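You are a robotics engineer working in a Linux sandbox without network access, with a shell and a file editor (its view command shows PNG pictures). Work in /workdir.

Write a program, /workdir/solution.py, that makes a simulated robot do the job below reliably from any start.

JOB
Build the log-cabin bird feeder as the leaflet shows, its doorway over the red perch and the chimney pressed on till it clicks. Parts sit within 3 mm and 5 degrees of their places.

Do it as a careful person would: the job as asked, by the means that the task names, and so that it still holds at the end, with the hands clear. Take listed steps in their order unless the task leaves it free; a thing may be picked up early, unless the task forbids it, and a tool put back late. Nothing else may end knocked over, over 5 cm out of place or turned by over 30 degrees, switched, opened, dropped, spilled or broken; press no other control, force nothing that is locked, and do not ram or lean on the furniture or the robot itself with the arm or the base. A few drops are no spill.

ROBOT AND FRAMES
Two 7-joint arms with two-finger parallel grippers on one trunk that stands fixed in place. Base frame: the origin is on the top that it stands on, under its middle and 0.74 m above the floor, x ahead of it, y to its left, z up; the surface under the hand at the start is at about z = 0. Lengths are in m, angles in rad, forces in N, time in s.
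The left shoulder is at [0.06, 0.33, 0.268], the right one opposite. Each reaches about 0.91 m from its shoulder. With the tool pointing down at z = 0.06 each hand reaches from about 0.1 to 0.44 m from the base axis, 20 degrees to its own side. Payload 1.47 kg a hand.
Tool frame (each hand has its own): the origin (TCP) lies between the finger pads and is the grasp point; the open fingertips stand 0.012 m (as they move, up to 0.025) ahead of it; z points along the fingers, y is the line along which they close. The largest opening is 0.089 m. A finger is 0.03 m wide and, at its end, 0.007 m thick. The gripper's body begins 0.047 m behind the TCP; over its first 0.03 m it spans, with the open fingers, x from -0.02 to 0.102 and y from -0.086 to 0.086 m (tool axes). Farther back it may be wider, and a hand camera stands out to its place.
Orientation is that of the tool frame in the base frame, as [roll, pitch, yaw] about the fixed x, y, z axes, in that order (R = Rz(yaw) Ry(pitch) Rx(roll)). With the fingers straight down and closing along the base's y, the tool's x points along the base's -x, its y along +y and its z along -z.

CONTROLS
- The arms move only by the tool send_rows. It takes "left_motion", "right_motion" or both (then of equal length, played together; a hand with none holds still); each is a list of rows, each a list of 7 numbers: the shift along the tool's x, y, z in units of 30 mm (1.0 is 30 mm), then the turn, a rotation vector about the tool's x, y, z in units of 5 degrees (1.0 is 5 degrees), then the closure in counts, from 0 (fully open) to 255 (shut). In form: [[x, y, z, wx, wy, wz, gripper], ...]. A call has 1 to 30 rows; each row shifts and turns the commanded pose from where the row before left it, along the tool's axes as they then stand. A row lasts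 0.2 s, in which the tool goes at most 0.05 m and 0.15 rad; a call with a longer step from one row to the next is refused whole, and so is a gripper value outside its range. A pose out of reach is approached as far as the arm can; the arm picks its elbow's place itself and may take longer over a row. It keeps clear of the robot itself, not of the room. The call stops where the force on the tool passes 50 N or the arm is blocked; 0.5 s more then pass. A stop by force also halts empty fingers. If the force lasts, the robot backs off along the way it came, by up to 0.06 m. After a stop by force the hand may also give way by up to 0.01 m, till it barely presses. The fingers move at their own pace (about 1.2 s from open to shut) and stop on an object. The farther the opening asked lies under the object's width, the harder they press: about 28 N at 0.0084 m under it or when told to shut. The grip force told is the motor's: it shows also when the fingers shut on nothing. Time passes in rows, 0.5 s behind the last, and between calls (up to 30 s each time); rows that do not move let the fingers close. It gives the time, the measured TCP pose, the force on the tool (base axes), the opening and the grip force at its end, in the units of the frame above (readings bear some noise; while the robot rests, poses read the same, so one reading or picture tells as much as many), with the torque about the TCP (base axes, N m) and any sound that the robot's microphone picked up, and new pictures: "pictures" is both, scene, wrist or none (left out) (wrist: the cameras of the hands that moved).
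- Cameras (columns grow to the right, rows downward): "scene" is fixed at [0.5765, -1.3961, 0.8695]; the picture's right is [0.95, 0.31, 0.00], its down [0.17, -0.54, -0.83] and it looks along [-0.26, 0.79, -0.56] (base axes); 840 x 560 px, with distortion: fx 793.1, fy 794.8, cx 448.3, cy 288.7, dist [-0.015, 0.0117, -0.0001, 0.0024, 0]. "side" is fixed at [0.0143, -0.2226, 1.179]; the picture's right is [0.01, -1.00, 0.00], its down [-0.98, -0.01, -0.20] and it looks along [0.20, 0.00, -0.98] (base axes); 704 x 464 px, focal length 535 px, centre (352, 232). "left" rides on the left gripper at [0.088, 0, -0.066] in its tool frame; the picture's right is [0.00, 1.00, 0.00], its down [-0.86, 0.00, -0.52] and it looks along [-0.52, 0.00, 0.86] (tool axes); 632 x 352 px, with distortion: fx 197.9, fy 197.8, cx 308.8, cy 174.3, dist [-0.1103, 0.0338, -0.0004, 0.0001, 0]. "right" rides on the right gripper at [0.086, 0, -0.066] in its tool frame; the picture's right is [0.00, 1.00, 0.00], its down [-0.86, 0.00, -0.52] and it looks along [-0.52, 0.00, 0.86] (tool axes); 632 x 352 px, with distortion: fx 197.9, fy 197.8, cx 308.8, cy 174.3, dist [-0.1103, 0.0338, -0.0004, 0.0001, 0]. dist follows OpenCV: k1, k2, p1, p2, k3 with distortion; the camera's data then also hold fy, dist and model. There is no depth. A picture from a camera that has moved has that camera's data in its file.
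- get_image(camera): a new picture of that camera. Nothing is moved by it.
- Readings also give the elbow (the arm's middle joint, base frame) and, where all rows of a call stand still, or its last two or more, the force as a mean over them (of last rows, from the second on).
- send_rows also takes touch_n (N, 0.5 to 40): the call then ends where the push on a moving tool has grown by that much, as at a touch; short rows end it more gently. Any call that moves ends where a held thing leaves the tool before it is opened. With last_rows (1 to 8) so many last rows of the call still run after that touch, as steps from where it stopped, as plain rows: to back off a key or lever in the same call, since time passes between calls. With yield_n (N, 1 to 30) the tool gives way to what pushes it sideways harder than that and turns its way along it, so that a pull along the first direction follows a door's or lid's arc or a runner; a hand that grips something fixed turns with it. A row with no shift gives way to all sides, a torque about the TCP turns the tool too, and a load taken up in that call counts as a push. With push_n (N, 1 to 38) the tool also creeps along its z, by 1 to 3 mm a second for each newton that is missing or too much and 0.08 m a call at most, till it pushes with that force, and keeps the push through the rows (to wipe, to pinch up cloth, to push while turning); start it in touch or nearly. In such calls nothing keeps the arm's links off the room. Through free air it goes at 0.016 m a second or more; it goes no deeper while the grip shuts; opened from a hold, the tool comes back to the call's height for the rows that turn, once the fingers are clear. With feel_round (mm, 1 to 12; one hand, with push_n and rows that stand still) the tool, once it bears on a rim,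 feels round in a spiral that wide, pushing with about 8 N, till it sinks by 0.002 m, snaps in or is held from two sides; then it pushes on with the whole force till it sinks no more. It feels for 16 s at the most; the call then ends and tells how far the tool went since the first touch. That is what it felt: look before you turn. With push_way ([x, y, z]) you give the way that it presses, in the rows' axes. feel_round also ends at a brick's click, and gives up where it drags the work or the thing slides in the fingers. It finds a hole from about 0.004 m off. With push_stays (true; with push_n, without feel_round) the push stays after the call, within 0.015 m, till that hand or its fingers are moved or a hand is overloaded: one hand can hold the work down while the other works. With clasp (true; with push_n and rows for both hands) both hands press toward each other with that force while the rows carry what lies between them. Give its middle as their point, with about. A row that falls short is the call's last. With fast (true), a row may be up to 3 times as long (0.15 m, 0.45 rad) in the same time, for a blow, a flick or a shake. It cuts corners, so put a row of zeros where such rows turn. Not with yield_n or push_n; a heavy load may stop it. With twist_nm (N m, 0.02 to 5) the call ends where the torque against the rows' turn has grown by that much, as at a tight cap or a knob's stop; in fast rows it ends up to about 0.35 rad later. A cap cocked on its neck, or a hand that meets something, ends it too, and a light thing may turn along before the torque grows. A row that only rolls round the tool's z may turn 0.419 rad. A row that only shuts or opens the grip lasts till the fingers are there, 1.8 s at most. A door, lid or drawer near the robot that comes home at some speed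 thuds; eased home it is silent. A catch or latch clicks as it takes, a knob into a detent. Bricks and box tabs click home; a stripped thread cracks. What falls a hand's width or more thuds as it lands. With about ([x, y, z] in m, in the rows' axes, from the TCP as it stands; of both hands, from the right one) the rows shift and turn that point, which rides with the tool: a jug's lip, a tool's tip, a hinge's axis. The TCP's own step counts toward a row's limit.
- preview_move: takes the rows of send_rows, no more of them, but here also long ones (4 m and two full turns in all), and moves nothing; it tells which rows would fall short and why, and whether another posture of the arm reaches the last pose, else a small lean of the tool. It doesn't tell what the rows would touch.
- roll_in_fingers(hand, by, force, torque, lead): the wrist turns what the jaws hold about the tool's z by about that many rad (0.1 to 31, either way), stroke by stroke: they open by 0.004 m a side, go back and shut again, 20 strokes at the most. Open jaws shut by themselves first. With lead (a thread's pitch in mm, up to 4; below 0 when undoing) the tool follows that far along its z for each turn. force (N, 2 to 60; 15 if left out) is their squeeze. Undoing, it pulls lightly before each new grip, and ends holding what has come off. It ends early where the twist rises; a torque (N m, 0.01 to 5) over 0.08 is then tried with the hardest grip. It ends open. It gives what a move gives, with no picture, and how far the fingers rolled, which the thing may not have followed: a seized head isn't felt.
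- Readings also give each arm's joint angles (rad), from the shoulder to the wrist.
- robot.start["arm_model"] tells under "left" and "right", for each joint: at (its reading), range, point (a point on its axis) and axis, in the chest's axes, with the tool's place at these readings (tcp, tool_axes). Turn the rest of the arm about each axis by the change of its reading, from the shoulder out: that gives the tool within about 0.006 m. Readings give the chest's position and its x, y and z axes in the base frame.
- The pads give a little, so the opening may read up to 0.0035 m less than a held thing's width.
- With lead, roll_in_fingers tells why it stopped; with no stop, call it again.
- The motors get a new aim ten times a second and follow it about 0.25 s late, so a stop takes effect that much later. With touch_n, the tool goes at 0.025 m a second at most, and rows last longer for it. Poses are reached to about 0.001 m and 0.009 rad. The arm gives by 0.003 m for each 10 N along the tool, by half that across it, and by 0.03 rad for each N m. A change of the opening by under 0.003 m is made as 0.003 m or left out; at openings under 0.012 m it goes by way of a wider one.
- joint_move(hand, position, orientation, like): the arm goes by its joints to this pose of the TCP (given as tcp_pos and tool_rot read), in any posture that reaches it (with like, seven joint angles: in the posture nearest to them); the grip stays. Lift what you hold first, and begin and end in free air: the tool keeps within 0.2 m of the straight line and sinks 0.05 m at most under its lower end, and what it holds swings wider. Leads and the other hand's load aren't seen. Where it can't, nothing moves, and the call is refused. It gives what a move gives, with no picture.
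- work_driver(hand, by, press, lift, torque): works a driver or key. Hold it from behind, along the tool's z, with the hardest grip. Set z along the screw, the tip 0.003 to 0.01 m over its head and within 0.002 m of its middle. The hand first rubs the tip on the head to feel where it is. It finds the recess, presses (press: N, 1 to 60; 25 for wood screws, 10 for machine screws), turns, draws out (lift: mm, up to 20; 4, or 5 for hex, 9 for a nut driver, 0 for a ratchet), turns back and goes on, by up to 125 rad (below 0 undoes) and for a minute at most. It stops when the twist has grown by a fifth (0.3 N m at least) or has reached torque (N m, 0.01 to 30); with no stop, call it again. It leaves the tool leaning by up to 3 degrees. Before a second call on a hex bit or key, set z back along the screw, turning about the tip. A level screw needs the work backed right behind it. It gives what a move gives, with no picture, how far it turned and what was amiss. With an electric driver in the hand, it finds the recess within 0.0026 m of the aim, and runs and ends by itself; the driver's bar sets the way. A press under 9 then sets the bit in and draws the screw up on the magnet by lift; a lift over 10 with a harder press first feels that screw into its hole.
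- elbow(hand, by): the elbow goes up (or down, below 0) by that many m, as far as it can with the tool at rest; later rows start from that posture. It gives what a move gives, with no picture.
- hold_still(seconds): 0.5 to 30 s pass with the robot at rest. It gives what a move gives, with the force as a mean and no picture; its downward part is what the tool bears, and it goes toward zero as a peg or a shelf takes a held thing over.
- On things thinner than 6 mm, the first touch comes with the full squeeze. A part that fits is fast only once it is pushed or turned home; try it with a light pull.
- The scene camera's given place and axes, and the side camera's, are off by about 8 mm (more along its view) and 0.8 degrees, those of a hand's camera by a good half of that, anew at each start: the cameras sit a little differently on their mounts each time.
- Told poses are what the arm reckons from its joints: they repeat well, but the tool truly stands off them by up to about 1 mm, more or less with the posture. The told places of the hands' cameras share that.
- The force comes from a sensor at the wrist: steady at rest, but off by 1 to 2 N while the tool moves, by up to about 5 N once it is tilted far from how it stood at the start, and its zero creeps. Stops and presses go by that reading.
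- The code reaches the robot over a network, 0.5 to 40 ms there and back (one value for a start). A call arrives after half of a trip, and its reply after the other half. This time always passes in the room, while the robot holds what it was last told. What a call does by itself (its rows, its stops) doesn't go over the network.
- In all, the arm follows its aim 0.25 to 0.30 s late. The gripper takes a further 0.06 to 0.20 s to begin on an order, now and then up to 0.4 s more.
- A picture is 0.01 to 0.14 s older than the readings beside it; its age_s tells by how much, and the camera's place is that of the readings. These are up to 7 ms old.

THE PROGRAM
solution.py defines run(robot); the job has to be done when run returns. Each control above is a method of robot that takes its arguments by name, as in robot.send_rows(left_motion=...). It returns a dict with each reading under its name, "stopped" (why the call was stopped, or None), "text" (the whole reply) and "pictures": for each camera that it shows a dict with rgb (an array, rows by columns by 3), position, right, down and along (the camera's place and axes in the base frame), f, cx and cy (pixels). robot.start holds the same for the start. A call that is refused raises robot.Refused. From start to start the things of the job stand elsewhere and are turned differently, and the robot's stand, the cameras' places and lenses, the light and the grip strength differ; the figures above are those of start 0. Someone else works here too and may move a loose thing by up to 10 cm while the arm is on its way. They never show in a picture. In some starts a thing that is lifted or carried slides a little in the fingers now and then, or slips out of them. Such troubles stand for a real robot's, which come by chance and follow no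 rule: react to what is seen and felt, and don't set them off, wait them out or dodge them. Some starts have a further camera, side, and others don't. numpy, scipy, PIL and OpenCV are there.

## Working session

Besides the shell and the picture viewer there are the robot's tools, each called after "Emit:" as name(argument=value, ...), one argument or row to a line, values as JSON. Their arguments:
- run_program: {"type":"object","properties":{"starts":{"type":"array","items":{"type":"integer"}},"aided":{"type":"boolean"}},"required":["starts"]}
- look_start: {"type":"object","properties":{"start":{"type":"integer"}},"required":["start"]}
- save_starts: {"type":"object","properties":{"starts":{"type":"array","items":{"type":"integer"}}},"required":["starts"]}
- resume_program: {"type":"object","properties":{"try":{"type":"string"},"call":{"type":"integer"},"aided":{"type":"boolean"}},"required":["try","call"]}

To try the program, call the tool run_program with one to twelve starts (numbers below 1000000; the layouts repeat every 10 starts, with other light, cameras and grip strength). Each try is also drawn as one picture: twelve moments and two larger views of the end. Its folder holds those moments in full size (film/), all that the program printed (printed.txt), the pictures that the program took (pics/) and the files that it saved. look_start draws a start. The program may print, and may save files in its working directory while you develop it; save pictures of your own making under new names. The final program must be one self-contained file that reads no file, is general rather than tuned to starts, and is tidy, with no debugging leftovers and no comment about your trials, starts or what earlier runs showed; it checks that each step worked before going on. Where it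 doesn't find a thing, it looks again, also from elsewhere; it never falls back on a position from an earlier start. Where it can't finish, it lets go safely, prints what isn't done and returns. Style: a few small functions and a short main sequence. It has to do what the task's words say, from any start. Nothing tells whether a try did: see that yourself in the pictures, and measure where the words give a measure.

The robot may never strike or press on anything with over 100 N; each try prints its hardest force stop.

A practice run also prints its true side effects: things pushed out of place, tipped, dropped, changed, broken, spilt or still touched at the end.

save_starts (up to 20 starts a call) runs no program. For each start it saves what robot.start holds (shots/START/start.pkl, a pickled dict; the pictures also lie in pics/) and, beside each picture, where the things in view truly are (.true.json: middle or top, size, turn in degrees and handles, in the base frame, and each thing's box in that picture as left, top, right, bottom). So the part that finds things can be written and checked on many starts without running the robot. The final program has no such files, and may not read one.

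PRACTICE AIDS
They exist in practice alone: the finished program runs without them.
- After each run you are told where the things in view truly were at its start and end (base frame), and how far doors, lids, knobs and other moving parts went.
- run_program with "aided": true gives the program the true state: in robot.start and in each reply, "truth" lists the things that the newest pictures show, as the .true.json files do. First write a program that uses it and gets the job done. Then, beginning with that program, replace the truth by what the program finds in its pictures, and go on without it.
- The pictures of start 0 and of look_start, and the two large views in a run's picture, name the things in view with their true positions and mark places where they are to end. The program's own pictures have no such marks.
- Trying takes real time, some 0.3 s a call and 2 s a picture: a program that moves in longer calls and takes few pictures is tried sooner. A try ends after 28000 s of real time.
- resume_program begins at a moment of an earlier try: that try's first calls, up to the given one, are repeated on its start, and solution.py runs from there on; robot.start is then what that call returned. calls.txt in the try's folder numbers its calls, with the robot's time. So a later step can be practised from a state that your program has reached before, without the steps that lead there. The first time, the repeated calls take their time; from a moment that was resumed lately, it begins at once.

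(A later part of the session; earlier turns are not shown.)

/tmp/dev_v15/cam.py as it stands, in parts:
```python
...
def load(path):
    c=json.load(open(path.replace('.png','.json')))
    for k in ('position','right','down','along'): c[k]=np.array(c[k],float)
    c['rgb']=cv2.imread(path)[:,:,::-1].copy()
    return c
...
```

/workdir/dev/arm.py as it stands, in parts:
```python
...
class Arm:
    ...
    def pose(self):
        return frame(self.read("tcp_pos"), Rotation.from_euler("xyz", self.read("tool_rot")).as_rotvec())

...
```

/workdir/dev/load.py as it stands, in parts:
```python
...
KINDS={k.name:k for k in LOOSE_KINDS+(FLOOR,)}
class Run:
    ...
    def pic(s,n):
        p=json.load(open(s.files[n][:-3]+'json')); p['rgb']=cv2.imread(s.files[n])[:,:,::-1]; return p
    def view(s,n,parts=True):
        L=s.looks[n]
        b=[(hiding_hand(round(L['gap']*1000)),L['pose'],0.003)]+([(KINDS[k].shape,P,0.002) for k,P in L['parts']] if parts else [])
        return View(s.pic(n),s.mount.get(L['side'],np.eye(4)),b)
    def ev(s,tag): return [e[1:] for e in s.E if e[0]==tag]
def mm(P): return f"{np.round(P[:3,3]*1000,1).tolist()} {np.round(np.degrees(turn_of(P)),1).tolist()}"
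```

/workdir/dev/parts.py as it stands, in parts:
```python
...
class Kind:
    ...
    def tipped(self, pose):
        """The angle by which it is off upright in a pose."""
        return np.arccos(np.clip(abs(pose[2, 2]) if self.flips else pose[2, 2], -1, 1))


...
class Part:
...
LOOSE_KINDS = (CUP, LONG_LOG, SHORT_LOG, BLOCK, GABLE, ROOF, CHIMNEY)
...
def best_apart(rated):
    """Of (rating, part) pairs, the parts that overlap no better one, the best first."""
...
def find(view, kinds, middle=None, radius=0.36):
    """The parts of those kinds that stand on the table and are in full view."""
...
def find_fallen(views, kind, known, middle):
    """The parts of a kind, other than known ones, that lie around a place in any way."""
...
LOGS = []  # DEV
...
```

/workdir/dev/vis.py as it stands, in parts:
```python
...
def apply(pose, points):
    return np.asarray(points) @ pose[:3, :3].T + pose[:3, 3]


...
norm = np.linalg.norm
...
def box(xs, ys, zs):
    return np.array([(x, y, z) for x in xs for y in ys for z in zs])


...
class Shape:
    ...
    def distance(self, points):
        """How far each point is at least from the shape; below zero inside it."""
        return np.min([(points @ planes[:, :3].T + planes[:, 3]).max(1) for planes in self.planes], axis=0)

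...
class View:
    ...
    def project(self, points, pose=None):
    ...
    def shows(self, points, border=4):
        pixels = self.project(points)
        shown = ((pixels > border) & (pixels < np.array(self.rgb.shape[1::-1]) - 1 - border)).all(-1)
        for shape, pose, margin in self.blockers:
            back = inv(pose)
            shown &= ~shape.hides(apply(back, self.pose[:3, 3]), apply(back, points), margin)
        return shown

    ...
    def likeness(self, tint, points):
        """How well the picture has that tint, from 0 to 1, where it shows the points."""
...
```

```bash
cd /workdir; cat dev/load.py dev/show.py dev/dbg.py; cat dev/t8.py; grep -E "^step|DROPPED|search|found|setdown|grip|miss|firm|check" runs/016_start25/log.txt | head -40; nproc
```

```text
from dbg import *
from job import *
import pickle,glob,json
KINDS={k.name:k for k in LOOSE_KINDS+(FLOOR,)}
class Run:
    def __init__(s,name):
        s.d=glob.glob(f'/workdir/runs/{name}*')[0]; s.E=pickle.load(open(s.d+'/events.pkl','rb'))
        s.looks=[e[1] for e in s.E if e[0]=='look']
        s.files=[f for f in sorted(glob.glob(s.d+'/pics/*.png'),key=lambda f:int(f.split('/')[-1].split('_')[0])) if '/000_' not in f]
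        s.files=s.files[-len(s.looks):]
        s.mount={e[1]:e[2] for e in s.E if e[0]=='mount'}; s.floor={e[1]:e[3] for e in s.E if e[0]=='mount'}
    def pic(s,n):
        p=json.load(open(s.files[n][:-3]+'json')); p['rgb']=cv2.imread(s.files[n])[:,:,::-1]; return p
    def view(s,n,parts=True):
        L=s.looks[n]
        b=[(hiding_hand(round(L['gap']*1000)),L['pose'],0.003)]+([(KINDS[k].shape,P,0.002) for k,P in L['parts']] if parts else [])
        return View(s.pic(n),s.mount.get(L['side'],np.eye(4)),b)
    def ev(s,tag): return [e[1:] for e in s.E if e[0]==tag]
def mm(P): return f"{np.round(P[:3,3]*1000,1).tolist()} {np.round(np.degrees(turn_of(P)),1).tolist()}"
import sys
from load import *
r=Run(sys.argv[1]); ns=[int(a) for a in sys.argv[4:]]
mont([r.files[n] for n in ns],int(sys.argv[2]),'/workdir/v/a.png',float(sys.argv[3]),[str(n) for n in ns])
from vis import *
from scipy.optimize import least_squares
from mont import mont
np.set_printoptions(precision=4,suppress=True,linewidth=200)
def draw(view,items,scale=3,crop=True,pad=15,rgb=None,meas=True):
    im=cv2.resize(np.clip(view.rgb if rgb is None else rgb,0,255).astype(np.uint8)[:,:,::-1],None,fx=scale,fy=scale,interpolation=cv2.INTER_CUBIC); allp=[]
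    for shape,pose in items:
        m=match_edges(view,shape,pose,2.0)
        if not len(m[0]): continue
        px=view.project(apply(pose,m[0])); allp.append(px); e=edge_misses(view,m,pose)
        for p,w,ee in zip(px,m[3],e):
            c=(0,255,0) if (abs(ee)<1 and w>0.02) else (255,0,255)
            cv2.circle(im,tuple(np.rint(((p+.5)*scale-.5)*16).astype(int)),14,c,-1,cv2.LINE_AA,4)
    if crop and allp:
        a=np.vstack(allp); lo=np.maximum((a.min(0)-pad)*scale,0).astype(int); hi=((a.max(0)+pad)*scale).astype(int)
        im=im[lo[1]:hi[1],lo[0]:hi[0]]
    return im

def score(views,shape,pose):
    tot=0;W=0
    for v in views:
        ch=shape.visible_edges(apply(inv(pose),v.pose[:3,3])); ch=ch[v.shows(apply(pose,shape.points[ch]))]
        if not len(ch): continue
        px=v.project(apply(pose,shape.points[ch])); ah=(v.project(apply(pose,shape.points[ch]+0.01*shape.along[ch]))-px)*100
        l=norm(ah,axis=1)+1e-9; n=ah[:,::-1]*(1,-1)/l[:,None]
        side=n[:,::-1]*(1,-1)
        a=v.colours(px+0.75*n); b=v.colours(px-0.75*n); c=v.colours(px)
        tot+=(norm(a-b,axis=1)/150)@l; W+=l.sum()
    return tot,W
def tune(make,par,data,keys,step=0.0005,n=5):
    for k in keys:
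        vals=par[k]+step*np.arange(-n,n+1); sc=[]
        for x in vals:
            S=make(**{**par,k:x}); r=np.array([score(V,S,P) for V,P in data]).sum(0); sc.append(r[0]/r[1])
        sc=np.array(sc); i=int(sc.argmax()); x=vals[i]
        if 0<i<2*n: x+=step*0.5*(sc[i-1]-sc[i+1])/(sc[i-1]-2*sc[i]+sc[i+1])
        par[k]=x
    print({k:round(float(par[k])*1000,1) for k in keys},round(sc.max(),4))
import ba,vis,sys
from ba import *
G=float(sys.argv[1])
old=vis.View.__init__
def init(s,picture,*a,**k):
    old(s,picture,*a,**k); s.rgb=cv2.GaussianBlur((picture['rgb']/255).astype(np.float32)**G,(0,0),0.7)
vis.View.__init__=init
def es(view,pixels,normals,reach):
    offsets=np.arange(-reach-3*STEP,reach+3.5*STEP,STEP); line=pixels[:,None]+offsets[:,None]*normals[:,None]; side=normals[:,None,::-1]*(1,-1)
    profile=sum(view.colours(line+k*side) for k in (-1,0,1))/3
    change=norm(profile[:,6:]-profile[:,:-6],axis=-1); m=np.maximum(profile.mean((1,2))[:,None],1e-3)**(1/G)
    return offsets[3:-3],change/(G*m**(G-1))/(m+60/255)
vis.edge_strength=es
obs,objs,mounts=gather(['012_start0','013_start1','013_start3','013_start6'],MK)
FR={k:[n for n in DM[k] if n not in ('h',)] for k in DM}
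D,M,O=ba(obs,objs,mounts,MK,DM,FR,iters=(3,3,2,2,1.5,1.5,1.5))
print([mm(o[1]) for o in O.values() if o[0]=='floor'][:2])
step seed cup [0.0, 0.0, 16.0] [0.0, 0.0, 0.0]
 grip seed cup(334,187,0,0) [ 0.334  0.187  0.034 -0.393  0.    -0.   ] 0.0500
 DROPPED 
 search seed cup [0.334, 0.188] views 4
 search seed cup [0.42, 0.25] views 4
 search seed cup [0.17, 0.25] views 2
 search seed cup [0.42, 0.0] views 4
 search seed cup [0.17, 0.0] views 4
 search seed cup [0.42, -0.25] views 4
step seed cup [0.0, 0.0, 16.0] [0.0, 0.0, 0.0]
step seed cup [0.0, 0.0, 16.0] [0.0, 0.0, 0.0]
 grip seed cup(474,-184,0,0) [ 0.474 -0.184  0.034 -2.356  0.    -0.   ] 0.0500
 search seed cup [0.474, -0.184] views 4
 search seed cup [0.42, -0.25] views 4
 search seed cup [0.42, 0.0] views 4
 search seed cup [0.17, 0.0] views 4
 search seed cup [0.42, 0.25] views 4
 search seed cup [0.17, 0.25] views 2
2
```

```bash
cd /workdir/dev; cat > d1.py <<'EOF'
import sys,time,parts
from load import *
r=Run(sys.argv[1])
which=[int(a) for a in sys.argv[2:]]
for i,(n,kind,middle,nv,known) in enumerate(r.ev('search')):
    if i not in which: continue
    known=[Part(KINDS[k],P) for k,P in known]; kind=KINDS[kind]
    views=[r.view(j,False) for j in range(n-nv,n)]
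    for v in views: v.blockers+=[(p.kind.shape,p.pose,0.001) for p in known]
    print(i,n,kind.name,middle,[(p.kind.name,(p.pose[:3,3]*1000).round().tolist()) for p in known])
    parts.LOGS.clear(); t=time.time()
    f=find_fallen(views,kind,known,middle)
    print(time.time()-t)
    L=parts.LOGS
    for a,b in list(zip(L[::2],L[1::2]))[:14]: print(round(a,2),mm(b[0].pose),round(kind.tipped(b[0].pose),2),np.round(b[1:],2))
    print('found',[mm(p.pose) for p in f])
    for v in views:
        parts.LOGS.clear()
        print([mm(p.pose) for p in find(v,[kind],middle,0.2)],[(mm(b),round(c,2),round(d,2)) for a,b,c,d in parts.LOGS])
EOF
python3 d1.py 016_start25 0
```

```text
0 21 seed cup [0.3337 0.1877] [('floor', [304.0, -260.0, 0.0]), ('door block', [156.0, 89.0, 0.0]), ('door block', [252.0, 225.0, 0.0]), ('long log', [288.0, 65.0, 0.0]), ('long log', [302.0, 126.0, 0.0]), ('chimney', [521.0, 132.0, 0.0]), ('long log', [281.0, 6.0, 0.0]), ('gable', [357.0, -659.0, 0.0]), ('short log', [260.0, -469.0, 0.0]), ('short log', [153.0, -446.0, 0.0]), ('roof', [414.0, -518.0, 0.0]), ('short log', [228.0, -642.0, 0.0]), ('short log', [163.0, -663.0, 0.0]), ('gable', [432.0, -727.0, 0.0]), ('long log', [223.0, -105.0, 0.0]), ('long log', [288.0, -44.0, 0.0]), ('seed cup', [468.0, -176.0, 0.0])]
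24.630731105804443
0.77 [498.4, 23.8, 114.3] [-101.3, -34.5, -38.9] 1.81 [  0.28 148.     0.23]
0.77 [517.4, 45.2, 127.2] [47.7, -96.0, -36.3] 1.82 [  0.24 154.     0.1 ]
0.77 [513.1, 42.3, 134.8] [27.0, -105.6, -27.9] 1.87 [  0.39 153.     0.03]
0.77 [512.4, 36.1, 123.0] [85.0, -83.6, -77.8] 1.83 [  0.38 160.     0.12]
0.77 [516.3, 46.2, 132.4] [69.2, -106.6, -14.9] 2.21 [  0.28 170.     0.01]
0.77 [492.7, 41.1, 132.7] [128.6, 102.1, 31.5] 2.7 [  0.26 180.     0.5 ]
0.77 [496.1, 22.0, 109.0] [-86.4, -3.7, -20.7] 1.5 [  0.39 166.     0.15]
0.77 [507.8, 48.9, 86.9] [29.4, -4.2, -72.5] 0.48 [  0.29 184.     0.09]
0.77 [516.9, 28.4, 114.6] [110.8, -48.3, -119.4] 1.58 [  0.31 175.     0.2 ]
0.77 [489.8, 31.3, 95.1] [-0.7, 35.0, 101.7] 0.53 [  0.35 177.     0.08]
0.77 [507.1, 58.0, 104.1] [71.2, 50.4, -101.8] 1.28 [  0.29 170.     0.06]
0.77 [492.9, 11.4, 109.0] [-85.2, 8.6, -20.3] 1.48 [  0.22 166.     0.07]
0.77 [517.3, 43.4, 123.3] [79.4, -64.8, -83.1] 1.58 [  0.34 175.     0.16]
0.77 [516.6, 18.1, 112.9] [50.4, -92.3, -96.4] 1.55 [  0.29 183.     0.18]
found []
['[339.7, 205.5, 0.0] [0.0, 0.0, 0.0]', '[537.7, 10.9, 0.0] [0.0, 0.0, 0.0]'] [('[339.7, 205.5, 0.0] [0.0, 0.0, 0.0]', np.float64(0.85), np.float64(0.93)), ('[341.9, 380.1, 0.0] [0.0, 0.0, 0.0]', np.float64(0.23), np.float64(0.67)), ('[421.7, 343.7, 0.0] [0.0, 0.0, 0.0]', 0.0, np.float64(0.62)), ('[521.7, 135.7, 0.0] [0.0, 0.0, 0.0]', 0.0, np.float64(0.6)), ('[537.7, 10.9, 0.0] [0.0, 0.0, 0.0]', np.float64(0.45), np.float64(0.64)), ('[497.7, 383.7, 0.0] [0.0, 0.0, 0.0]', 0.0, np.float64(0.58)), ('[481.7, 371.7, 0.0] [0.0, 0.0, 0.0]', 0.0, np.float64(0.57)), ('[485.7, 135.7, 0.0] [0.0, 0.0, 0.0]', np.float64(0.0), np.float64(0.57)), ('[445.7, 351.7, 0.0] [0.0, 0.0, 0.0]', 0.0, np.float64(0.55)), ('[409.7, 327.7, 0.0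] [0.0, 0.0, 0.0]', np.float64(0.0), np.float64(0.53)), ('[461.7, 363.7, 0.0] [0.0, 0.0, 0.0]', 0.0, np.float64(0.53)), ('[230.8, 380.7, 0.0] [0.0, 0.0, 0.0]', np.float64(0.1), np.float64(0.5))]
['[340.7, 205.4, 0.0] [0.0, 0.0, 0.0]'] [('[340.7, 205.4, 0.0] [0.0, 0.0, 0.0]', np.float64(0.86), np.float64(1.0)), ('[472.4, 368.1, 0.0] [0.0, 0.0, 0.0]', np.float64(0.33), np.float64(0.63)), ('[193.7, 279.7, 0.0] [0.0, 0.0, 0.0]', np.float64(0.0), np.float64(0.68)), ('[181.7, 295.7, 0.0] [0.0, 0.0, 0.0]', 0.0, np.float64(0.65)), ('[471.9, 366.8, 0.0] [0.0, 0.0, 0.0]', np.float64(0.35), np.float64(0.62)), ('[401.7, 335.7, 0.0] [0.0, 0.0, 0.0]', np.float64(0.0), np.float64(0.57)), ('[511.2, 135.4, 0.0] [0.0, 0.0, 0.0]', np.float64(0.09), np.float64(0.24)), ('[341.9, 377.1, 0.0] [0.0, 0.0, 0.0]', np.float64(0.11), np.float64(0.54)), ('[153.7, 307.7, 0.0] [0.0, 0.0, 0.0]', 0.0, np.float64(0.52)), ('[397.7, 355.7, 0.0] [0.0, 0.0, 0.0]', 0.0, np.float64(0.52)), ('[451.8, 368.6, 0.0] [0.0, 0.0, 0.0]', np.float64(0.06), np.float64(0.49)), ('[197.7, 259.7, 0.0] [0.0, 0.0, 0.0]', np.float64(0.0), np.float64(0.51))]
['[342.4, 206.1, 0.0] [0.0, 0.0, 0.0]'] [('[342.4, 206.1, 0.0] [0.0, 0.0, 0.0]', np.float64(0.73), np.float64(0.99)), ('[526.7, 141.2, 0.0] [0.0, 0.0, 0.0]', np.float64(0.14), np.float64(0.35)), ('[133.7, 227.7, 0.0] [0.0, 0.0, 0.0]', np.float64(0.0), np.float64(0.55)), ('[523.1, 20.4, 0.0] [0.0, 0.0, 0.0]', np.float64(0.35), np.float64(0.3))]
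['[339.8, 205.7, 0.0] [0.0, 0.0, 0.0]'] [('[339.8, 205.7, 0.0] [0.0, 0.0, 0.0]', np.float64(0.82), np.float64(0.97)), ('[473.7, 91.7, 0.0] [0.0, 0.0, 0.0]', np.float64(0.0), np.float64(0.68)), ('[261.7, 47.7, 0.0] [0.0, 0.0, 0.0]', np.float64(0.0), np.float64(0.65)), ('[485.7, 67.7, 0.0] [0.0, 0.0, 0.0]', 0.0, np.float64(0.6)), ('[265.7, 27.7, 0.0] [0.0, 0.0, 0.0]', np.float64(0.0), np.float64(0.6))]
```

```bash
cd /workdir/dev; python3 show.py 016_start25 2 1.3 17 18 19 20; grep -n "seen" ../runs/016_start25/log.txt | cut -c1-330 | head -20
```

```text
18:  seen [door block(253,224,0,0) long log(287,-44,0,3) long log(281,6,0,-0) door block(155,88,0,0) chimney(521,131,0,0) long log(288,63,0,173) long log(302,124,0,1) seed cup(332,187,0,0)] n=8
21:  seen [door block(253,224,0,0) long log(303,124,0,0) door block(156,88,0,0) long log(223,-105,0,174) seed cup(333,187,0,0) long log(281,5,0,-0) long log(289,61,0,173) long log(288,-44,0,3) chimney(522,130,0,0) seed cup(468,-176,0,0)] n=10
36:  seen [short log(163,-663,0,100) short log(229,-666,0,91) short log(260,-469,0,83) short log(153,-446,0,74) gable(432,-727,0,8) gable(358,-659,0,0) roof(414,-518,0,90)] n=17
39:  seen [gable(357,-659,0,0) short log(260,-469,0,83) short log(153,-446,0,74) roof(414,-518,0,91) short log(228,-642,0,91)] n=17
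45:  seen [door block(253,225,0,0) long log(289,63,0,173) long log(303,125,0,0) seed cup(334,187,0,0)] n=17
65:  seen [long log(280,7,0,-0) door block(252,225,0,0) long log(288,64,0,172) long log(302,125,0,0)] n=16
66:  seen [door block(253,224,0,0) door block(156,88,0,0) long log(281,6,0,-0) chimney(522,131,0,0) long log(289,63,0,173) long log(303,125,0,1)] n=16
67:  seen [door block(253,225,0,0) chimney(523,131,0,0) long log(289,63,0,173) long log(303,126,0,0) door block(156,89,0,0)] n=16
68:  seen [door block(156,89,0,0) door block(252,225,0,0) long log(288,65,0,172) long log(302,126,0,0) chimney(521,132,0,0)] n=16
79:  seen [door block(252,225,0,0) chimney(522,131,0,0)] n=16
80:  seen [door block(253,225,0,0) chimney(523,131,0,0) long log(289,63,0,172) long log(303,125,0,0)] n=16
81:  seen [door block(253,226,0,0) chimney(523,132,0,0) long log(303,126,0,0)] n=16
82:  seen [door block(253,225,0,0) chimney(521,132,0,0) long log(302,126,0,0) long log(265,68,0,173)] n=16
89:  seen [door block(155,88,0,0) door block(253,225,0,0) long log(302,125,0,0)] n=16
90:  seen [door block(156,89,0,0) door block(253,225,0,0) long log(289,63,0,172) long log(302,125,0,0)] n=16
101:  seen [long log(303,126,0,0) long log(289,63,0,172) long log(317,-42,0,3)] n=16
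102:  seen [long log(281,6,0,-0) long log(288,-44,0,3) long log(290,63,0,173) long log(223,-105,0,174) long log(303,126,0,1)] n=16
103:  seen [chimney(524,131,0,0) long log(282,6,0,-0) long log(290,-43,0,3) door block(600,-27,0,0)] n=17
104:  seen [long log(289,64,0,173) long log(282,6,0,-0) long log(303,125,0,0) chimney(523,131,0,0) long log(289,-43,0,3)] n=17
115:  seen [door block(156,88,0,0) long log(303,124,0,0) long log(222,-105,0,174) long log(281,6,0,0) long log(288,-43,0,3)] n=17
```

View /workdir/v/a.png

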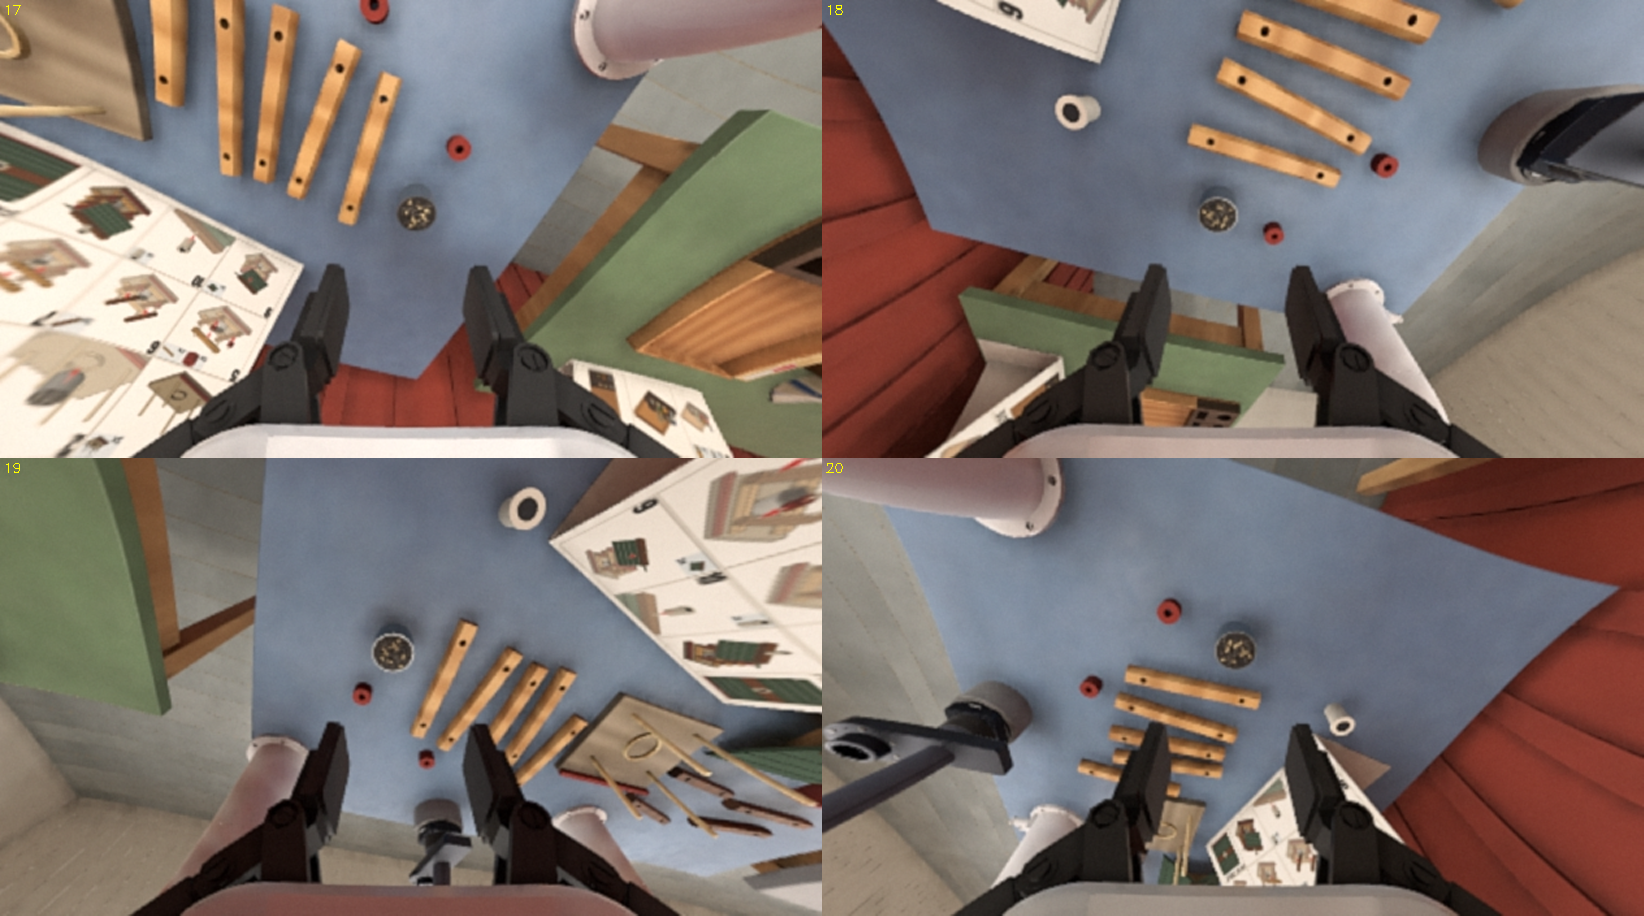

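```bash
cd /workdir/dev; ls ../runs/012_start0/pics | head -60 | tr '\n' ' '; ls ../runs/012_start0/film; cat > d2.py <<'EOF'
from load import *
r=Run('016_start25')
ims=[]
for n in (17,18,19,20,15,16):
    v=r.view(n,False); c=v.project(np.array([0.340,0.2055,0.02]) if n>16 else np.array([0.334,0.187,0.02])).astype(int); h=28 if n>16 else 60
    im=r.pic(n)['rgb'][max(c[1]-h,0):c[1]+h,c[0]-h:c[0]+h,::-1]
    ims.append(cv2.resize(im,(400,400),interpolation=cv2.INTER_CUBIC))
cv2.imwrite('../v/a.png',np.vstack([np.hstack(ims[:3]),np.hstack(ims[3:])]))
EOF
python3 d2.py
```

```text
000_left.json 000_left.png 000_right.json 000_right.png 000_scene.json 000_scene.png 000_side.json 000_side.png 004_left.json 004_left.png 006_left.json 006_left.png 008_left.json 008_left.png 011_left.json 011_left.png 013_left.json 013_left.png 016_left.json 016_left.png 019_left.json 019_left.png 021_left.json 021_left.png 025_right.json 025_right.png 027_right.json 027_right.png 030_right.json 030_right.png 032_right.json 032_right.png 035_right.json 035_right.png 038_right.json 038_right.png 041_right.json 041_right.png 046_left.json 046_left.png 049_left.json 049_left.png 053_left.json 053_left.png 056_left.json 056_left.png 063_left.json 063_left.png 065_left.json 065_left.png 070_left.json 070_left.png 073_left.json 073_left.png 077_left.json 077_left.png 083_left.json 083_left.png 085_left.json 085_left.png 00_0s.png
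01_15s.png
02_35s.png
03_49s.png
04_60s.png
05_79s.png
06_90s.png
07_112s.png
08_126s.png
09_144s.png
10_174s.png
11_187s.png
```

View /workdir/v/a.png

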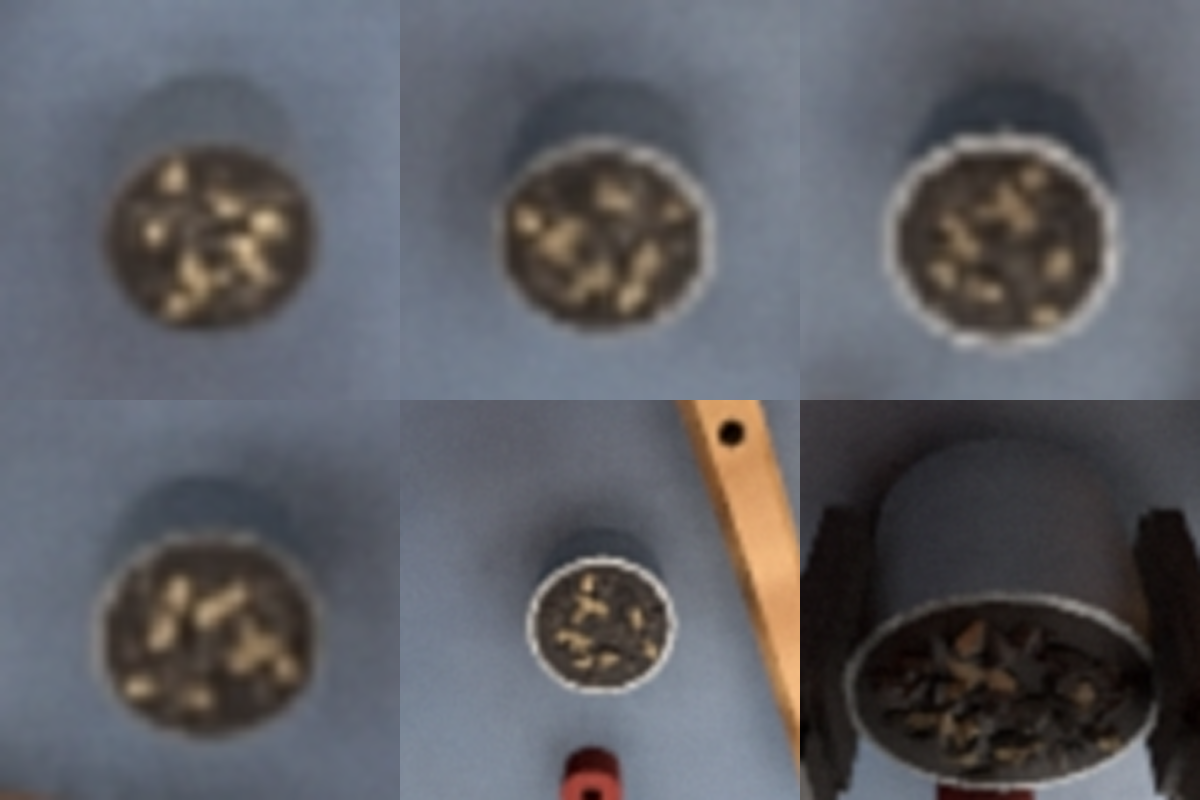

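```bash
cd /workdir; grep -nE "^step|DROPPED|search|found|setdown|grip|miss|firm|near" runs/016_start26/log.txt | cut -c1-200 | sed -n 1,48p; grep -n -A8 "setdown" runs/016_start26/log.txt | cut -c1-220 | head -24
```

```text
41:step seed cup [0.0, 0.0, 16.0] [0.0, 0.0, 0.0]
46: grip seed cup(341,213,0,0) [ 0.341  0.213  0.034 -0.393  0.    -0.   ] 0.0500
65: search seed cup [0.341, 0.213] views 4
66: found seed cup [413.7, 173.1, -0.4] [-2.0, -4.9, 65.8] [0.7452 314]
67:step seed cup [0.0, 0.0, 16.0] [0.0, 0.0, 0.0]
72: grip seed cup(412,172,0,0) [ 0.41   0.172  0.033 -0.423  0.072  0.051] 0.0500
79: near seed cup [-2.6, 1.2, 0.0] [0.0, 0.0, -0.1] [0.6981 53] [409.9, 173.6, 0.0] [0.0, 0.0, -0.1]
95:step long log [-50.0, 0.0, 16.0] [0.0, 0.0, 90.0]
101: grip long log(256,-108,0,6) [ 0.293 -0.104  0.03   0.108  0.2    0.   ] 0.0240
108: near long log [-0.4, -0.4, 0.0] [0.0, 0.0, -0.1] [0.9756 82] [255.3, -108.2, 0.0] [0.0, 0.0, 6.1]
110: DROPPED 
126: search long log [0.293, -0.104] views 4
127: found long log [255.4, -109.1, -2.1] [-1.9, 0.1, 6.2] [0.7759 714]
128:step long log [-50.0, 0.0, 16.0] [0.0, 0.0, 90.0]
133: grip long log(255,-107,0,4) [ 0.293 -0.103  0.028  0.084  0.196 -0.034] 0.0240
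140: near long log [0.2, 0.6, 0.0] [0.0, 0.0, -0.2] [0.9750 80] [255.2, -106.3, 0.0] [0.0, 0.0, 4.3]
142: DROPPED 
158: search long log [0.292, -0.102] views 4
159: found long log [257.1, -69.3, 5.3] [54.0, 5.4, 9.7] [0.8981 726]
160:step long log [-50.0, 0.0, 16.0] [0.0, 0.0, 90.0]
161: grip long log(257,-69,5,11) [ 0.2   -0.088  0.035  0.186 -0.    -0.   ] 0.0246
168: near long log [-0.3, 1.2, 3.2] [-0.4, -0.5, 0.9] [0.9104 67] [257.1, -71.2, 8.2] [53.7, 4.5, 10.3]
171: setdown long log [419.4, -81.1, 5.8] [16.2, 3.9, 10.4] [ 0.36  -0.08   0.036  0.186 -0.05  -0.65 ]
191: search long log [0.419, -0.081] views 4
192: found long log [420.8, -79.0, 5.6] [-9.0, 83.2, -147.3] [0.9378 740]
193:step long log [-50.0, 0.0, 16.0] [0.0, 0.0, 90.0]
194: grip long log(421,-79,6,-168) [ 0.384 -0.096  0.03   0.213  0.     0.   ] 0.0246
201: near long log [-1.7, -2.9, 2.2] [1.4, 0.5, 0.6] [0.9091 88] [422.6, -79.1, 9.2] [-7.8, 81.4, -148.0]
204: setdown long log [419.7, -77.3, 10.8] [-10.6, 29.0, -165.8] [ 0.38  -0.08   0.036  0.214 -0.1   -0.65 ]
224: search long log [0.42, -0.077] views 4
225: found long log [419.5, -79.8, 5.9] [-9.5, 80.7, -147.5] [0.9297 740]
226:step long log [-50.0, 0.0, 16.0] [0.0, 0.0, 90.0]
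227: grip long log(420,-80,6,-167) [ 0.421 -0.088  0.035  0.231 -0.    -0.   ] 0.0246
234: near long log [-0.0, 3.6, -0.2] [-2.1, -0.7, -1.5] [0.5039 129] [420.0, -81.5, 2.8] [-11.8, 83.6, -147.0]
237: DROPPED 
254: search long log [0.421, -0.088] views 4
255: found long log [415.2, -62.1, -0.9] [1.9, 0.2, 13.0] [0.8301 730]
256:step long log [-50.0, 0.0, 16.0] [0.0, 0.0, 90.0]
262: grip long log(240,-45,0,5) [ 0.278 -0.042  0.03   0.083  0.2    0.   ] 0.0240
269: near long log [-0.9, -0.3, 0.0] [0.0, 0.0, -0.1] [0.9405 84] [239.1, -45.3, 0.0] [0.0, 0.0, 4.7]
284:step long log [50.0, 0.0, 16.0] [0.0, 0.0, 90.0]
289:step long log [50.0, 0.0, 16.0] [0.0, 0.0, 90.0]
294: grip long log(415,-62,0,13) [ 0.452 -0.054  0.03   0.222  0.2    0.   ] 0.0240
301: near long log [-0.3, -0.0, 0.0] [0.0, 0.0, 0.0] [0.9878 82] [415.0, -62.0, 0.0] [0.0, 0.0, 12.8]
317:step short log [0.0, 70.0, 36.0] [0.0, 0.0, 0.0]
322: grip short log(272,-474,0,90) [ 0.272 -0.474  0.028 -1.578  0.    -0.   ] 0.0240
329: near short log [1.1, 1.1, 0.0] [0.0, 0.0, -0.2] [0.8846 130] [271.4, -473.0, 0.0] [0.0, 0.0, 89.4]
344:step short log [0.0, -70.0, 36.0] [0.0, 0.0, 0.0]
171: setdown long log [419.4, -81.1, 5.8] [16.2, 3.9, 10.4] [ 0.36  -0.08   0.036  0.186 -0.05  -0.65 ]
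172-  282.1 l n12  p[0.3599, -0.0805, 0.0956, 0.187, -0.052, -0.6506] F[0.9, -0.1, 0.3] T[0.09, 0.13, -0.08] gap 0.0212 28.1   off [-0.2, 0.2, 0.6] [-0.0, -0.0, -0.1]
173-  285.6 l n13 {'touch_n': 3} p[0.3613, -0.0801, 0.034, 0.183, -0.044, -0.6546] F[1.6, -0.6, 1.9] T[0.09, 0.11, -0.12] gap 0.0208 27.6 stopped in row 13 (left hand): TOUCH' 
174-  286.7 l n1  p[0.3612, -0.0801, 0.034, 0.183, -0.044, -0.6546] F[1.1, 0.0, 1.0] T[0.09, 0.13, -0.1] gap 0.0315 0.1  
175-  288.2 l n5  p[0.3576, -0.0613, 0.1897, 0.19, -0.047, -0.6456] F[0.9, -0.4, 0.2] T[0.07, 0.12, -0.08] gap 0.0315 0.0   off [-0.0, -1.3, 0.6] [0.2, 0.3, -0.1]
176-  294.8 l n30  p[0.3681, -0.0767, 0.2391, -2.505, -0.007, -0.1216] F[1.4, 0.6, 0.1] T[-0.04, 0.15, 0.04] gap 0.0315 0.1  
177-  297.0 l n8  p[0.3698, -0.0805, 0.2499, -3.1542, 0.0, 0.0066] F[0.5, -0.2, 0.3] T[0.04, 0.07, 0.0] gap 0.0315 0.1   off [-0.4, 0.1, 0.1] [0.4, 0.0, 0.1]
178-  look#37 left
179-  preview [0.415, -0.131, 0.25, -1.652, 0.0, -0.0]  short: row 7, 8, 9 (row 7: joint 1 at its end (1 is at the shoulder); short by 0.011 m and 0.209 rad; another posture of the arm reaches the last pose)
--
204: setdown long log [419.7, -77.3, 10.8] [-10.6, 29.0, -165.8] [ 0.38  -0.08   0.036  0.214 -0.1   -0.65 ]
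205-  342.3 l n12  p[0.38, -0.0799, 0.0953, 0.211, -0.096, -0.6496] F[0.9, -0.3, 0.7] T[0.14, 0.12, -0.08] gap 0.0256 27.8   off [0.1, -0.5, 0.5] [0.0, 0.1, 0.3]
206-  345.8 l n13 {'touch_n': 3} p[0.3804, -0.0801, 0.0323, 0.209, -0.094, -0.6526] F[0.7, -0.5, 1.9] T[0.11, 0.08, -0.07] gap 0.0256 27.7 stopped in row 13 (left hand): TOUCH' 
207-  346.8 l n1  p[0.3805, -0.08, 0.0329, 0.213, -0.098, -0.6526] F[0.9, -1.1, 2.4] T[0.11, 0.08, -0.09] gap 0.034 0.2  
208-  348.3 l n5  p[0.3784, -0.0612, 0.1908, 0.215, -0.098, -0.6506] F[1.2, -0.1, 0.9] T[0.09, 0.14, -0.11] gap 0.034 0.1   off [0.1, -0.5, -0.2] [-0.0, 0.1, 0.0]
209-  354.9 l n30  p[0.3711, -0.0737, 0.2357, -2.355, -0.024, -0.1496] F[0.4, -0.4, 0.8] T[0.05, 0.04, 0.01] gap 0.034 0.0  
210-  357.4 l n10  p[0.3691, -0.077, 0.2497, -3.1472, -0.002, 0.0016] F[0.5, -0.4, -0.1] T[0.04, 0.07, 0.0] gap 0.034 0.2   off [0.6, -0.0, 0.3] [0.1, -0.1, -0.0]
211-  look#42 left
212-  preview [0.416, -0.127, 0.25, -1.647, 0.0, -0.0]  short: row 7, 8, 9 (row 7: joint 1 at its end (1 is at the shoulder); short by 0.009 m and 0.209 rad; another posture of the arm reaches the last pose)
```

```bash
cd /workdir/dev; cat > d3.py <<'EOF'
import sys,time,parts,pickle
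from load import *
from multiprocessing import Pool
def ring(part):
    P=part.points; lo,hi=P.min(0)-0.025,P.max(0)+0.025
    S=box(np.arange(lo[0],hi[0],0.005),np.arange(lo[1],hi[1],0.005),[0.008]); d=part.distance(S)
    return S[(d>0.006)&(d<0.02)]*(1,1,0)
def one(name):
    r=Run(name); out=[]
    near=[(n,a[0],a[3]) for n,a in r.ev('near')]
    for n,L in enumerate(r.looks):
        if L['pose'][2,3]<0.12 or not (L['parts'] or name.startswith('016') and n>15): continue
        if any(abs(n-m)<=1 and n>=m for m,_,_ in near): continue
        v=r.view(n)
        parts.LOGS.clear(); find(v,LOOSE_KINDS)
        for k,P,share,col in parts.LOGS:
            if share<0.3 or col<0.4: continue
            p=Part(KINDS[k],P)
            d=min([norm(T[:2,3]-P[:2,3]) for m,kk,T in near if kk==k] or [1])
            R=ring(p); sh=v.shows(R)
            pts=np.vstack([apply(P,q[0]) for q in p.kind.patches])
            out.append((name,n,k,P,share,col,v.shows(p.points).mean(),v.likeness('table',R[sh]).mean() if sh.any() else 0,v.shows(pts).mean(),norm(P[:2,3]-v.pose[:2,3]),d))
    return out
if __name__=='__main__':
    names=[d.split('/')[-1] for d in sorted(glob.glob('../runs/015*')+glob.glob('../runs/016*'))]
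    with Pool(2) as p: res=sum(p.map(one,names),[])
    pickle.dump(res,open('/tmp/d3.pkl','wb'))
EOF
time python3 d3.py
```

```text
Still running in the background as job /tmp/bash_jobs.1000/21eef67bf79e (pid 4371).
```

```bash
cd /tmp/bash_jobs.1000/21eef67bf79e; ls; cat rc stdout stderr 2>/dev/null | tail; ls -la /tmp/d3.pkl; ps aux | grep d3.py | head
```

```text
pid
rc
stderr
stdout
waiter
0

real	9m43.159s
user	17m56.027s
sys	1m9.796s
-rw-r--r-- 1 agent agent 2469423 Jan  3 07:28 /tmp/d3.pkl
agent     4409  0.0  0.0   4320  2652 ?        S    07:38   0:00 grep d3.py
```

```bash
cd /workdir/dev; cat > d4.py <<'EOF'
import pickle,numpy as np,collections
R=pickle.load(open('/tmp/d3.pkl','rb'))
A=[r for r in R if r[4]>(0.35 if r[2]=='seed cup' else 0.5) and r[5]>0.5 and r[6]>0.75]
print(len(R),len(A))
for k in sorted(set(r[2] for r in A)):
    T=np.array([r[4:] for r in A if r[2]==k and r[-1]<0.009]); F=[r for r in A if r[2]==k and r[-1]>=0.009]
    print(k,len(T),len(F),'TP pct1/5',np.percentile(T,1,axis=0).round(2)[:5],np.percentile(T,5,axis=0).round(2)[:5])
F=[r for r in A if r[-1]>=0.009]
c=collections.Counter((r[0],r[2]) for r in F); print(c.most_common(40))
EOF
python3 d4.py
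```

```text
8045 2377
chimney 74 36 TP pct1/5 [0.83 0.56 0.81 0.59 0.72] [0.86 0.76 0.93 0.68 0.85]
door block 154 83 TP pct1/5 [0.8  0.78 0.99 0.59 0.9 ] [0.84 0.83 1.   0.66 1.  ]
gable 134 54 TP pct1/5 [0.55 0.74 0.82 0.41 0.8 ] [0.68 0.86 0.95 0.48 0.97]
long log 459 593 TP pct1/5 [0.56 0.56 0.77 0.2  0.76] [0.66 0.7  0.85 0.27 0.82]
roof 74 16 TP pct1/5 [0.65 0.64 0.8  0.25 0.76] [0.71 0.7  0.83 0.28 0.8 ]
seed cup 41 259 TP pct1/5 [0.5  0.96 0.97 0.7  0.91] [0.59 0.96 1.   0.72 0.93]
short log 218 182 TP pct1/5 [0.55 0.55 0.76 0.53 0.71] [0.73 0.63 0.81 0.62 0.79]
[(('016_start25', 'long log'), 238), (('016_start26', 'long log'), 90), (('016_start25', 'seed cup'), 83), (('016_start25', 'door block'), 65), (('015_start22', 'long log'), 33), (('015_start29', 'long log'), 33), (('016_start29', 'long log'), 32), (('015_start20', 'long log'), 31), (('015_start21', 'long log'), 30), (('016_start25', 'short log'), 30), (('016_start26', 'seed cup'), 30), (('015_start25', 'long log'), 27), (('015_start26', 'long log'), 27), (('015_start24', 'seed cup'), 25), (('016_start25', 'chimney'), 23), (('015_start29', 'seed cup'), 21), (('016_start29', 'seed cup'), 21), (('015_start23', 'short log'), 19), (('015_start25', 'short log'), 19), (('015_start29', 'short log'), 19), (('015_start28', 'short log'), 18), (('015_start27', 'short log'), 17), (('015_start28', 'long log'), 17), (('015_start20', 'short log'), 15), (('015_start22', 'seed cup'), 15), (('015_start23', 'long log'), 15), (('015_start22', 'short log'), 14), (('015_start27', 'long log'), 13), (('015_start28', 'seed cup'), 13), (('015_start20', 'seed cup'), 12), (('015_start26', 'gable'), 12), (('015_start26', 'chimney'), 11), (('016_start29', 'short log'), 11), (('015_start23', 'seed cup'), 10), (('016_start25', 'roof'),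 10), (('015_start21', 'seed cup'), 9), (('015_start25', 'door block'), 9), (('015_start26', 'seed cup'), 8), (('015_start27', 'seed cup'), 8), (('015_start21', 'short log'), 7)]
```

```bash
cd /workdir/dev; cat > d4.py <<'EOF'
import pickle,numpy as np,collections,sys
from load import *
R=pickle.load(open('/tmp/d3.pkl','rb'))
R=[r for r in R if r[0][-2:] not in('25','26')]
def evalu(ok,show=False):
    G=collections.defaultdict(list)
    for r in R:
        if ok(r): p=Part(KINDS[r[2]],r[3]); p.r=r; G[r[:2]].append((r[4]+r[5],p))
    A=[p.r for g in G.values() for p in best_apart(g)]
    F=[r for r in A if r[-1]>=0.009]
    print(collections.Counter(r[2] for r in A if r[-1]<0.009)); print(collections.Counter(r[2] for r in F))
    if show:
        for r in F: print(r[0][-2:],r[1],r[2],(r[3][:2,3]*1000).round(),np.round(r[4:],2))
evalu(lambda r:r[4]>(0.35 if r[2]=='seed cup' else 0.5) and r[5]>0.5 and r[6]>0.75)
evalu(lambda r:r[4]>0.5 and r[5]>0.6 and r[6]>0.85 and r[7]>(0.2 if KINDS[r[2]].period else 0.45),True)
EOF
python3 d4.py
```

```text
Counter({'long log': 306, 'short log': 169, 'door block': 102, 'gable': 79, 'roof': 68, 'chimney': 47, 'seed cup': 27})
Counter({'seed cup': 89, 'long log': 29, 'short log': 14, 'door block': 2})
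Counter({'long log': 278, 'short log': 154, 'door block': 101, 'gable': 78, 'roof': 60, 'chimney': 43, 'seed cup': 27})
Counter({'long log': 21, 'short log': 7, 'door block': 2})
20 19 short log [ 239. -454.] [0.54 0.76 0.85 0.74 0.79 0.37 0.03]
20 34 short log [ 232. -689.] [0.58 0.72 1.   0.83 1.   0.39 0.01]
20 35 long log [221.   5.] [0.54 0.9  0.99 0.62 0.89 0.22 0.03]
20 35 long log [243.  55.] [0.53 0.84 1.   0.87 0.89 0.16 0.03]
21 7 long log [295. -42.] [0.73 1.   1.   0.97 1.   0.04 0.06]
21 18 long log [294. -42.] [0.88 1.   1.   0.52 1.   0.24 0.06]
21 19 long log [295. -42.] [0.76 1.   0.99 0.95 0.92 0.14 0.06]
21 23 long log [295. -42.] [0.89 1.   1.   0.94 1.   0.11 0.06]
22 6 long log [272.  62.] [0.84 1.   1.   0.98 1.   0.08 0.05]
22 7 long log [272.  63.] [0.76 1.   1.   1.   1.   0.07 0.05]
22 15 long log [273.  63.] [0.86 1.   1.   0.95 1.   0.12 0.05]
22 23 long log [273.  62.] [0.85 0.99 0.89 0.63 0.82 0.22 0.05]
22 30 long log [273.  62.] [0.86 0.96 1.   0.44 1.   0.28 0.05]
22 42 long log [272.  61.] [0.92 0.66 1.   0.26 1.   0.29 0.05]
22 50 long log [273.  62.] [0.9  0.95 1.   0.6  1.   0.28 0.05]
22 55 long log [273.  63.] [0.87 1.   1.   0.96 1.   0.1  0.05]
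23 19 short log [ 233. -444.] [0.58 0.67 0.89 0.69 0.79 0.39 0.02]
23 35 long log [263.  11.] [0.57 0.85 0.95 0.84 0.84 0.18 0.03]
24 24 short log [ 237. -449.] [0.52 0.72 0.92 0.65 0.82 0.36 0.04]
24 28 long log [291.  55.] [0.51 0.73 0.94 0.9  0.84 0.13 0.02]
27 23 long log [301. -44.] [0.55 0.79 1.   0.95 0.92 0.04 0.03]
27 26 short log [ 150. -407.] [0.51 0.88 0.96 0.68 0.82 0.21 0.03]
27 46 short log [ 150. -407.] [0.5  0.94 0.97 0.68 0.84 0.21 0.03]
28 15 long log [305. 123.] [0.53 0.73 1.   0.93 1.   0.11 0.03]
28 23 short log [ 168. -395.] [0.54 0.75 0.89 0.74 0.89 0.42 0.02]
28 35 long log [239.  16.] [0.55 0.9  0.98 0.61 0.89 0.19 0.03]
28 38 long log [267.  -2.] [0.54 0.6  0.98 0.55 0.95 0.37 0.02]
28 50 long log [332. 107.] [0.51 0.64 0.98 0.32 0.89 0.31 0.01]
29 30 door block [250. 162.] [0.54 0.85 1.   0.49 1.   0.38 0.03]
29 30 door block [250. 161.] [0.57 0.83 1.   0.5  1.   0.38 0.03]
```

```bash
cd /workdir/dev; sed -i '/^evalu/d' d4.py; cat >> d4.py <<'EOF'
print(np.round(sorted([r[4:] for r in R if r[2]=='seed cup' and r[-1]>0.009 and r[6]>0.75],key=lambda r:-r[0]-r[1])[:8],2))
print(np.round(sorted([r[4:] for r in R if r[2]=='seed cup' and r[-1]<0.009 and r[6]>0.75],key=lambda r:r[0]+r[1])[:8],2))
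evalu(lambda r:r[4]+r[5]>1.46 and r[6]>0.75,True)
EOF
python3 d4.py | grep -vE "^2[12] .*long log \[2(9|7)"
```

```text
[[0.6  0.6  0.84 0.   0.9  0.4  0.58]
 [0.5  0.7  1.   0.05 1.   0.48 0.47]
 [0.49 0.7  0.77 0.08 1.   0.33 0.54]
 [0.63 0.54 1.   0.38 1.   0.49 0.4 ]
 [0.51 0.66 0.92 0.   0.85 0.22 0.62]
 [0.49 0.67 1.   0.62 1.   0.4  0.52]
 [0.48 0.68 0.94 0.59 1.   0.41 0.61]
 [0.36 0.78 1.   0.42 1.   0.31 0.62]]
[[0.53 0.97 1.   0.79 1.   0.08 0.  ]
 [0.66 0.98 1.   0.78 1.   0.08 0.  ]
 [0.64 1.   1.   0.74 1.   0.09 0.  ]
 [0.66 0.99 1.   0.78 1.   0.08 0.  ]
 [0.67 1.   1.   0.93 1.   0.08 0.  ]
 [0.72 0.97 1.   0.72 1.   0.09 0.  ]
 [0.71 1.   1.   0.76 1.   0.18 0.  ]
 [0.72 0.99 1.   0.74 1.   0.09 0.  ]]
Counter({'long log': 296, 'short log': 168, 'door block': 102, 'gable': 79, 'roof': 61, 'chimney': 46, 'seed cup': 27})
Counter({'long log': 13})
```

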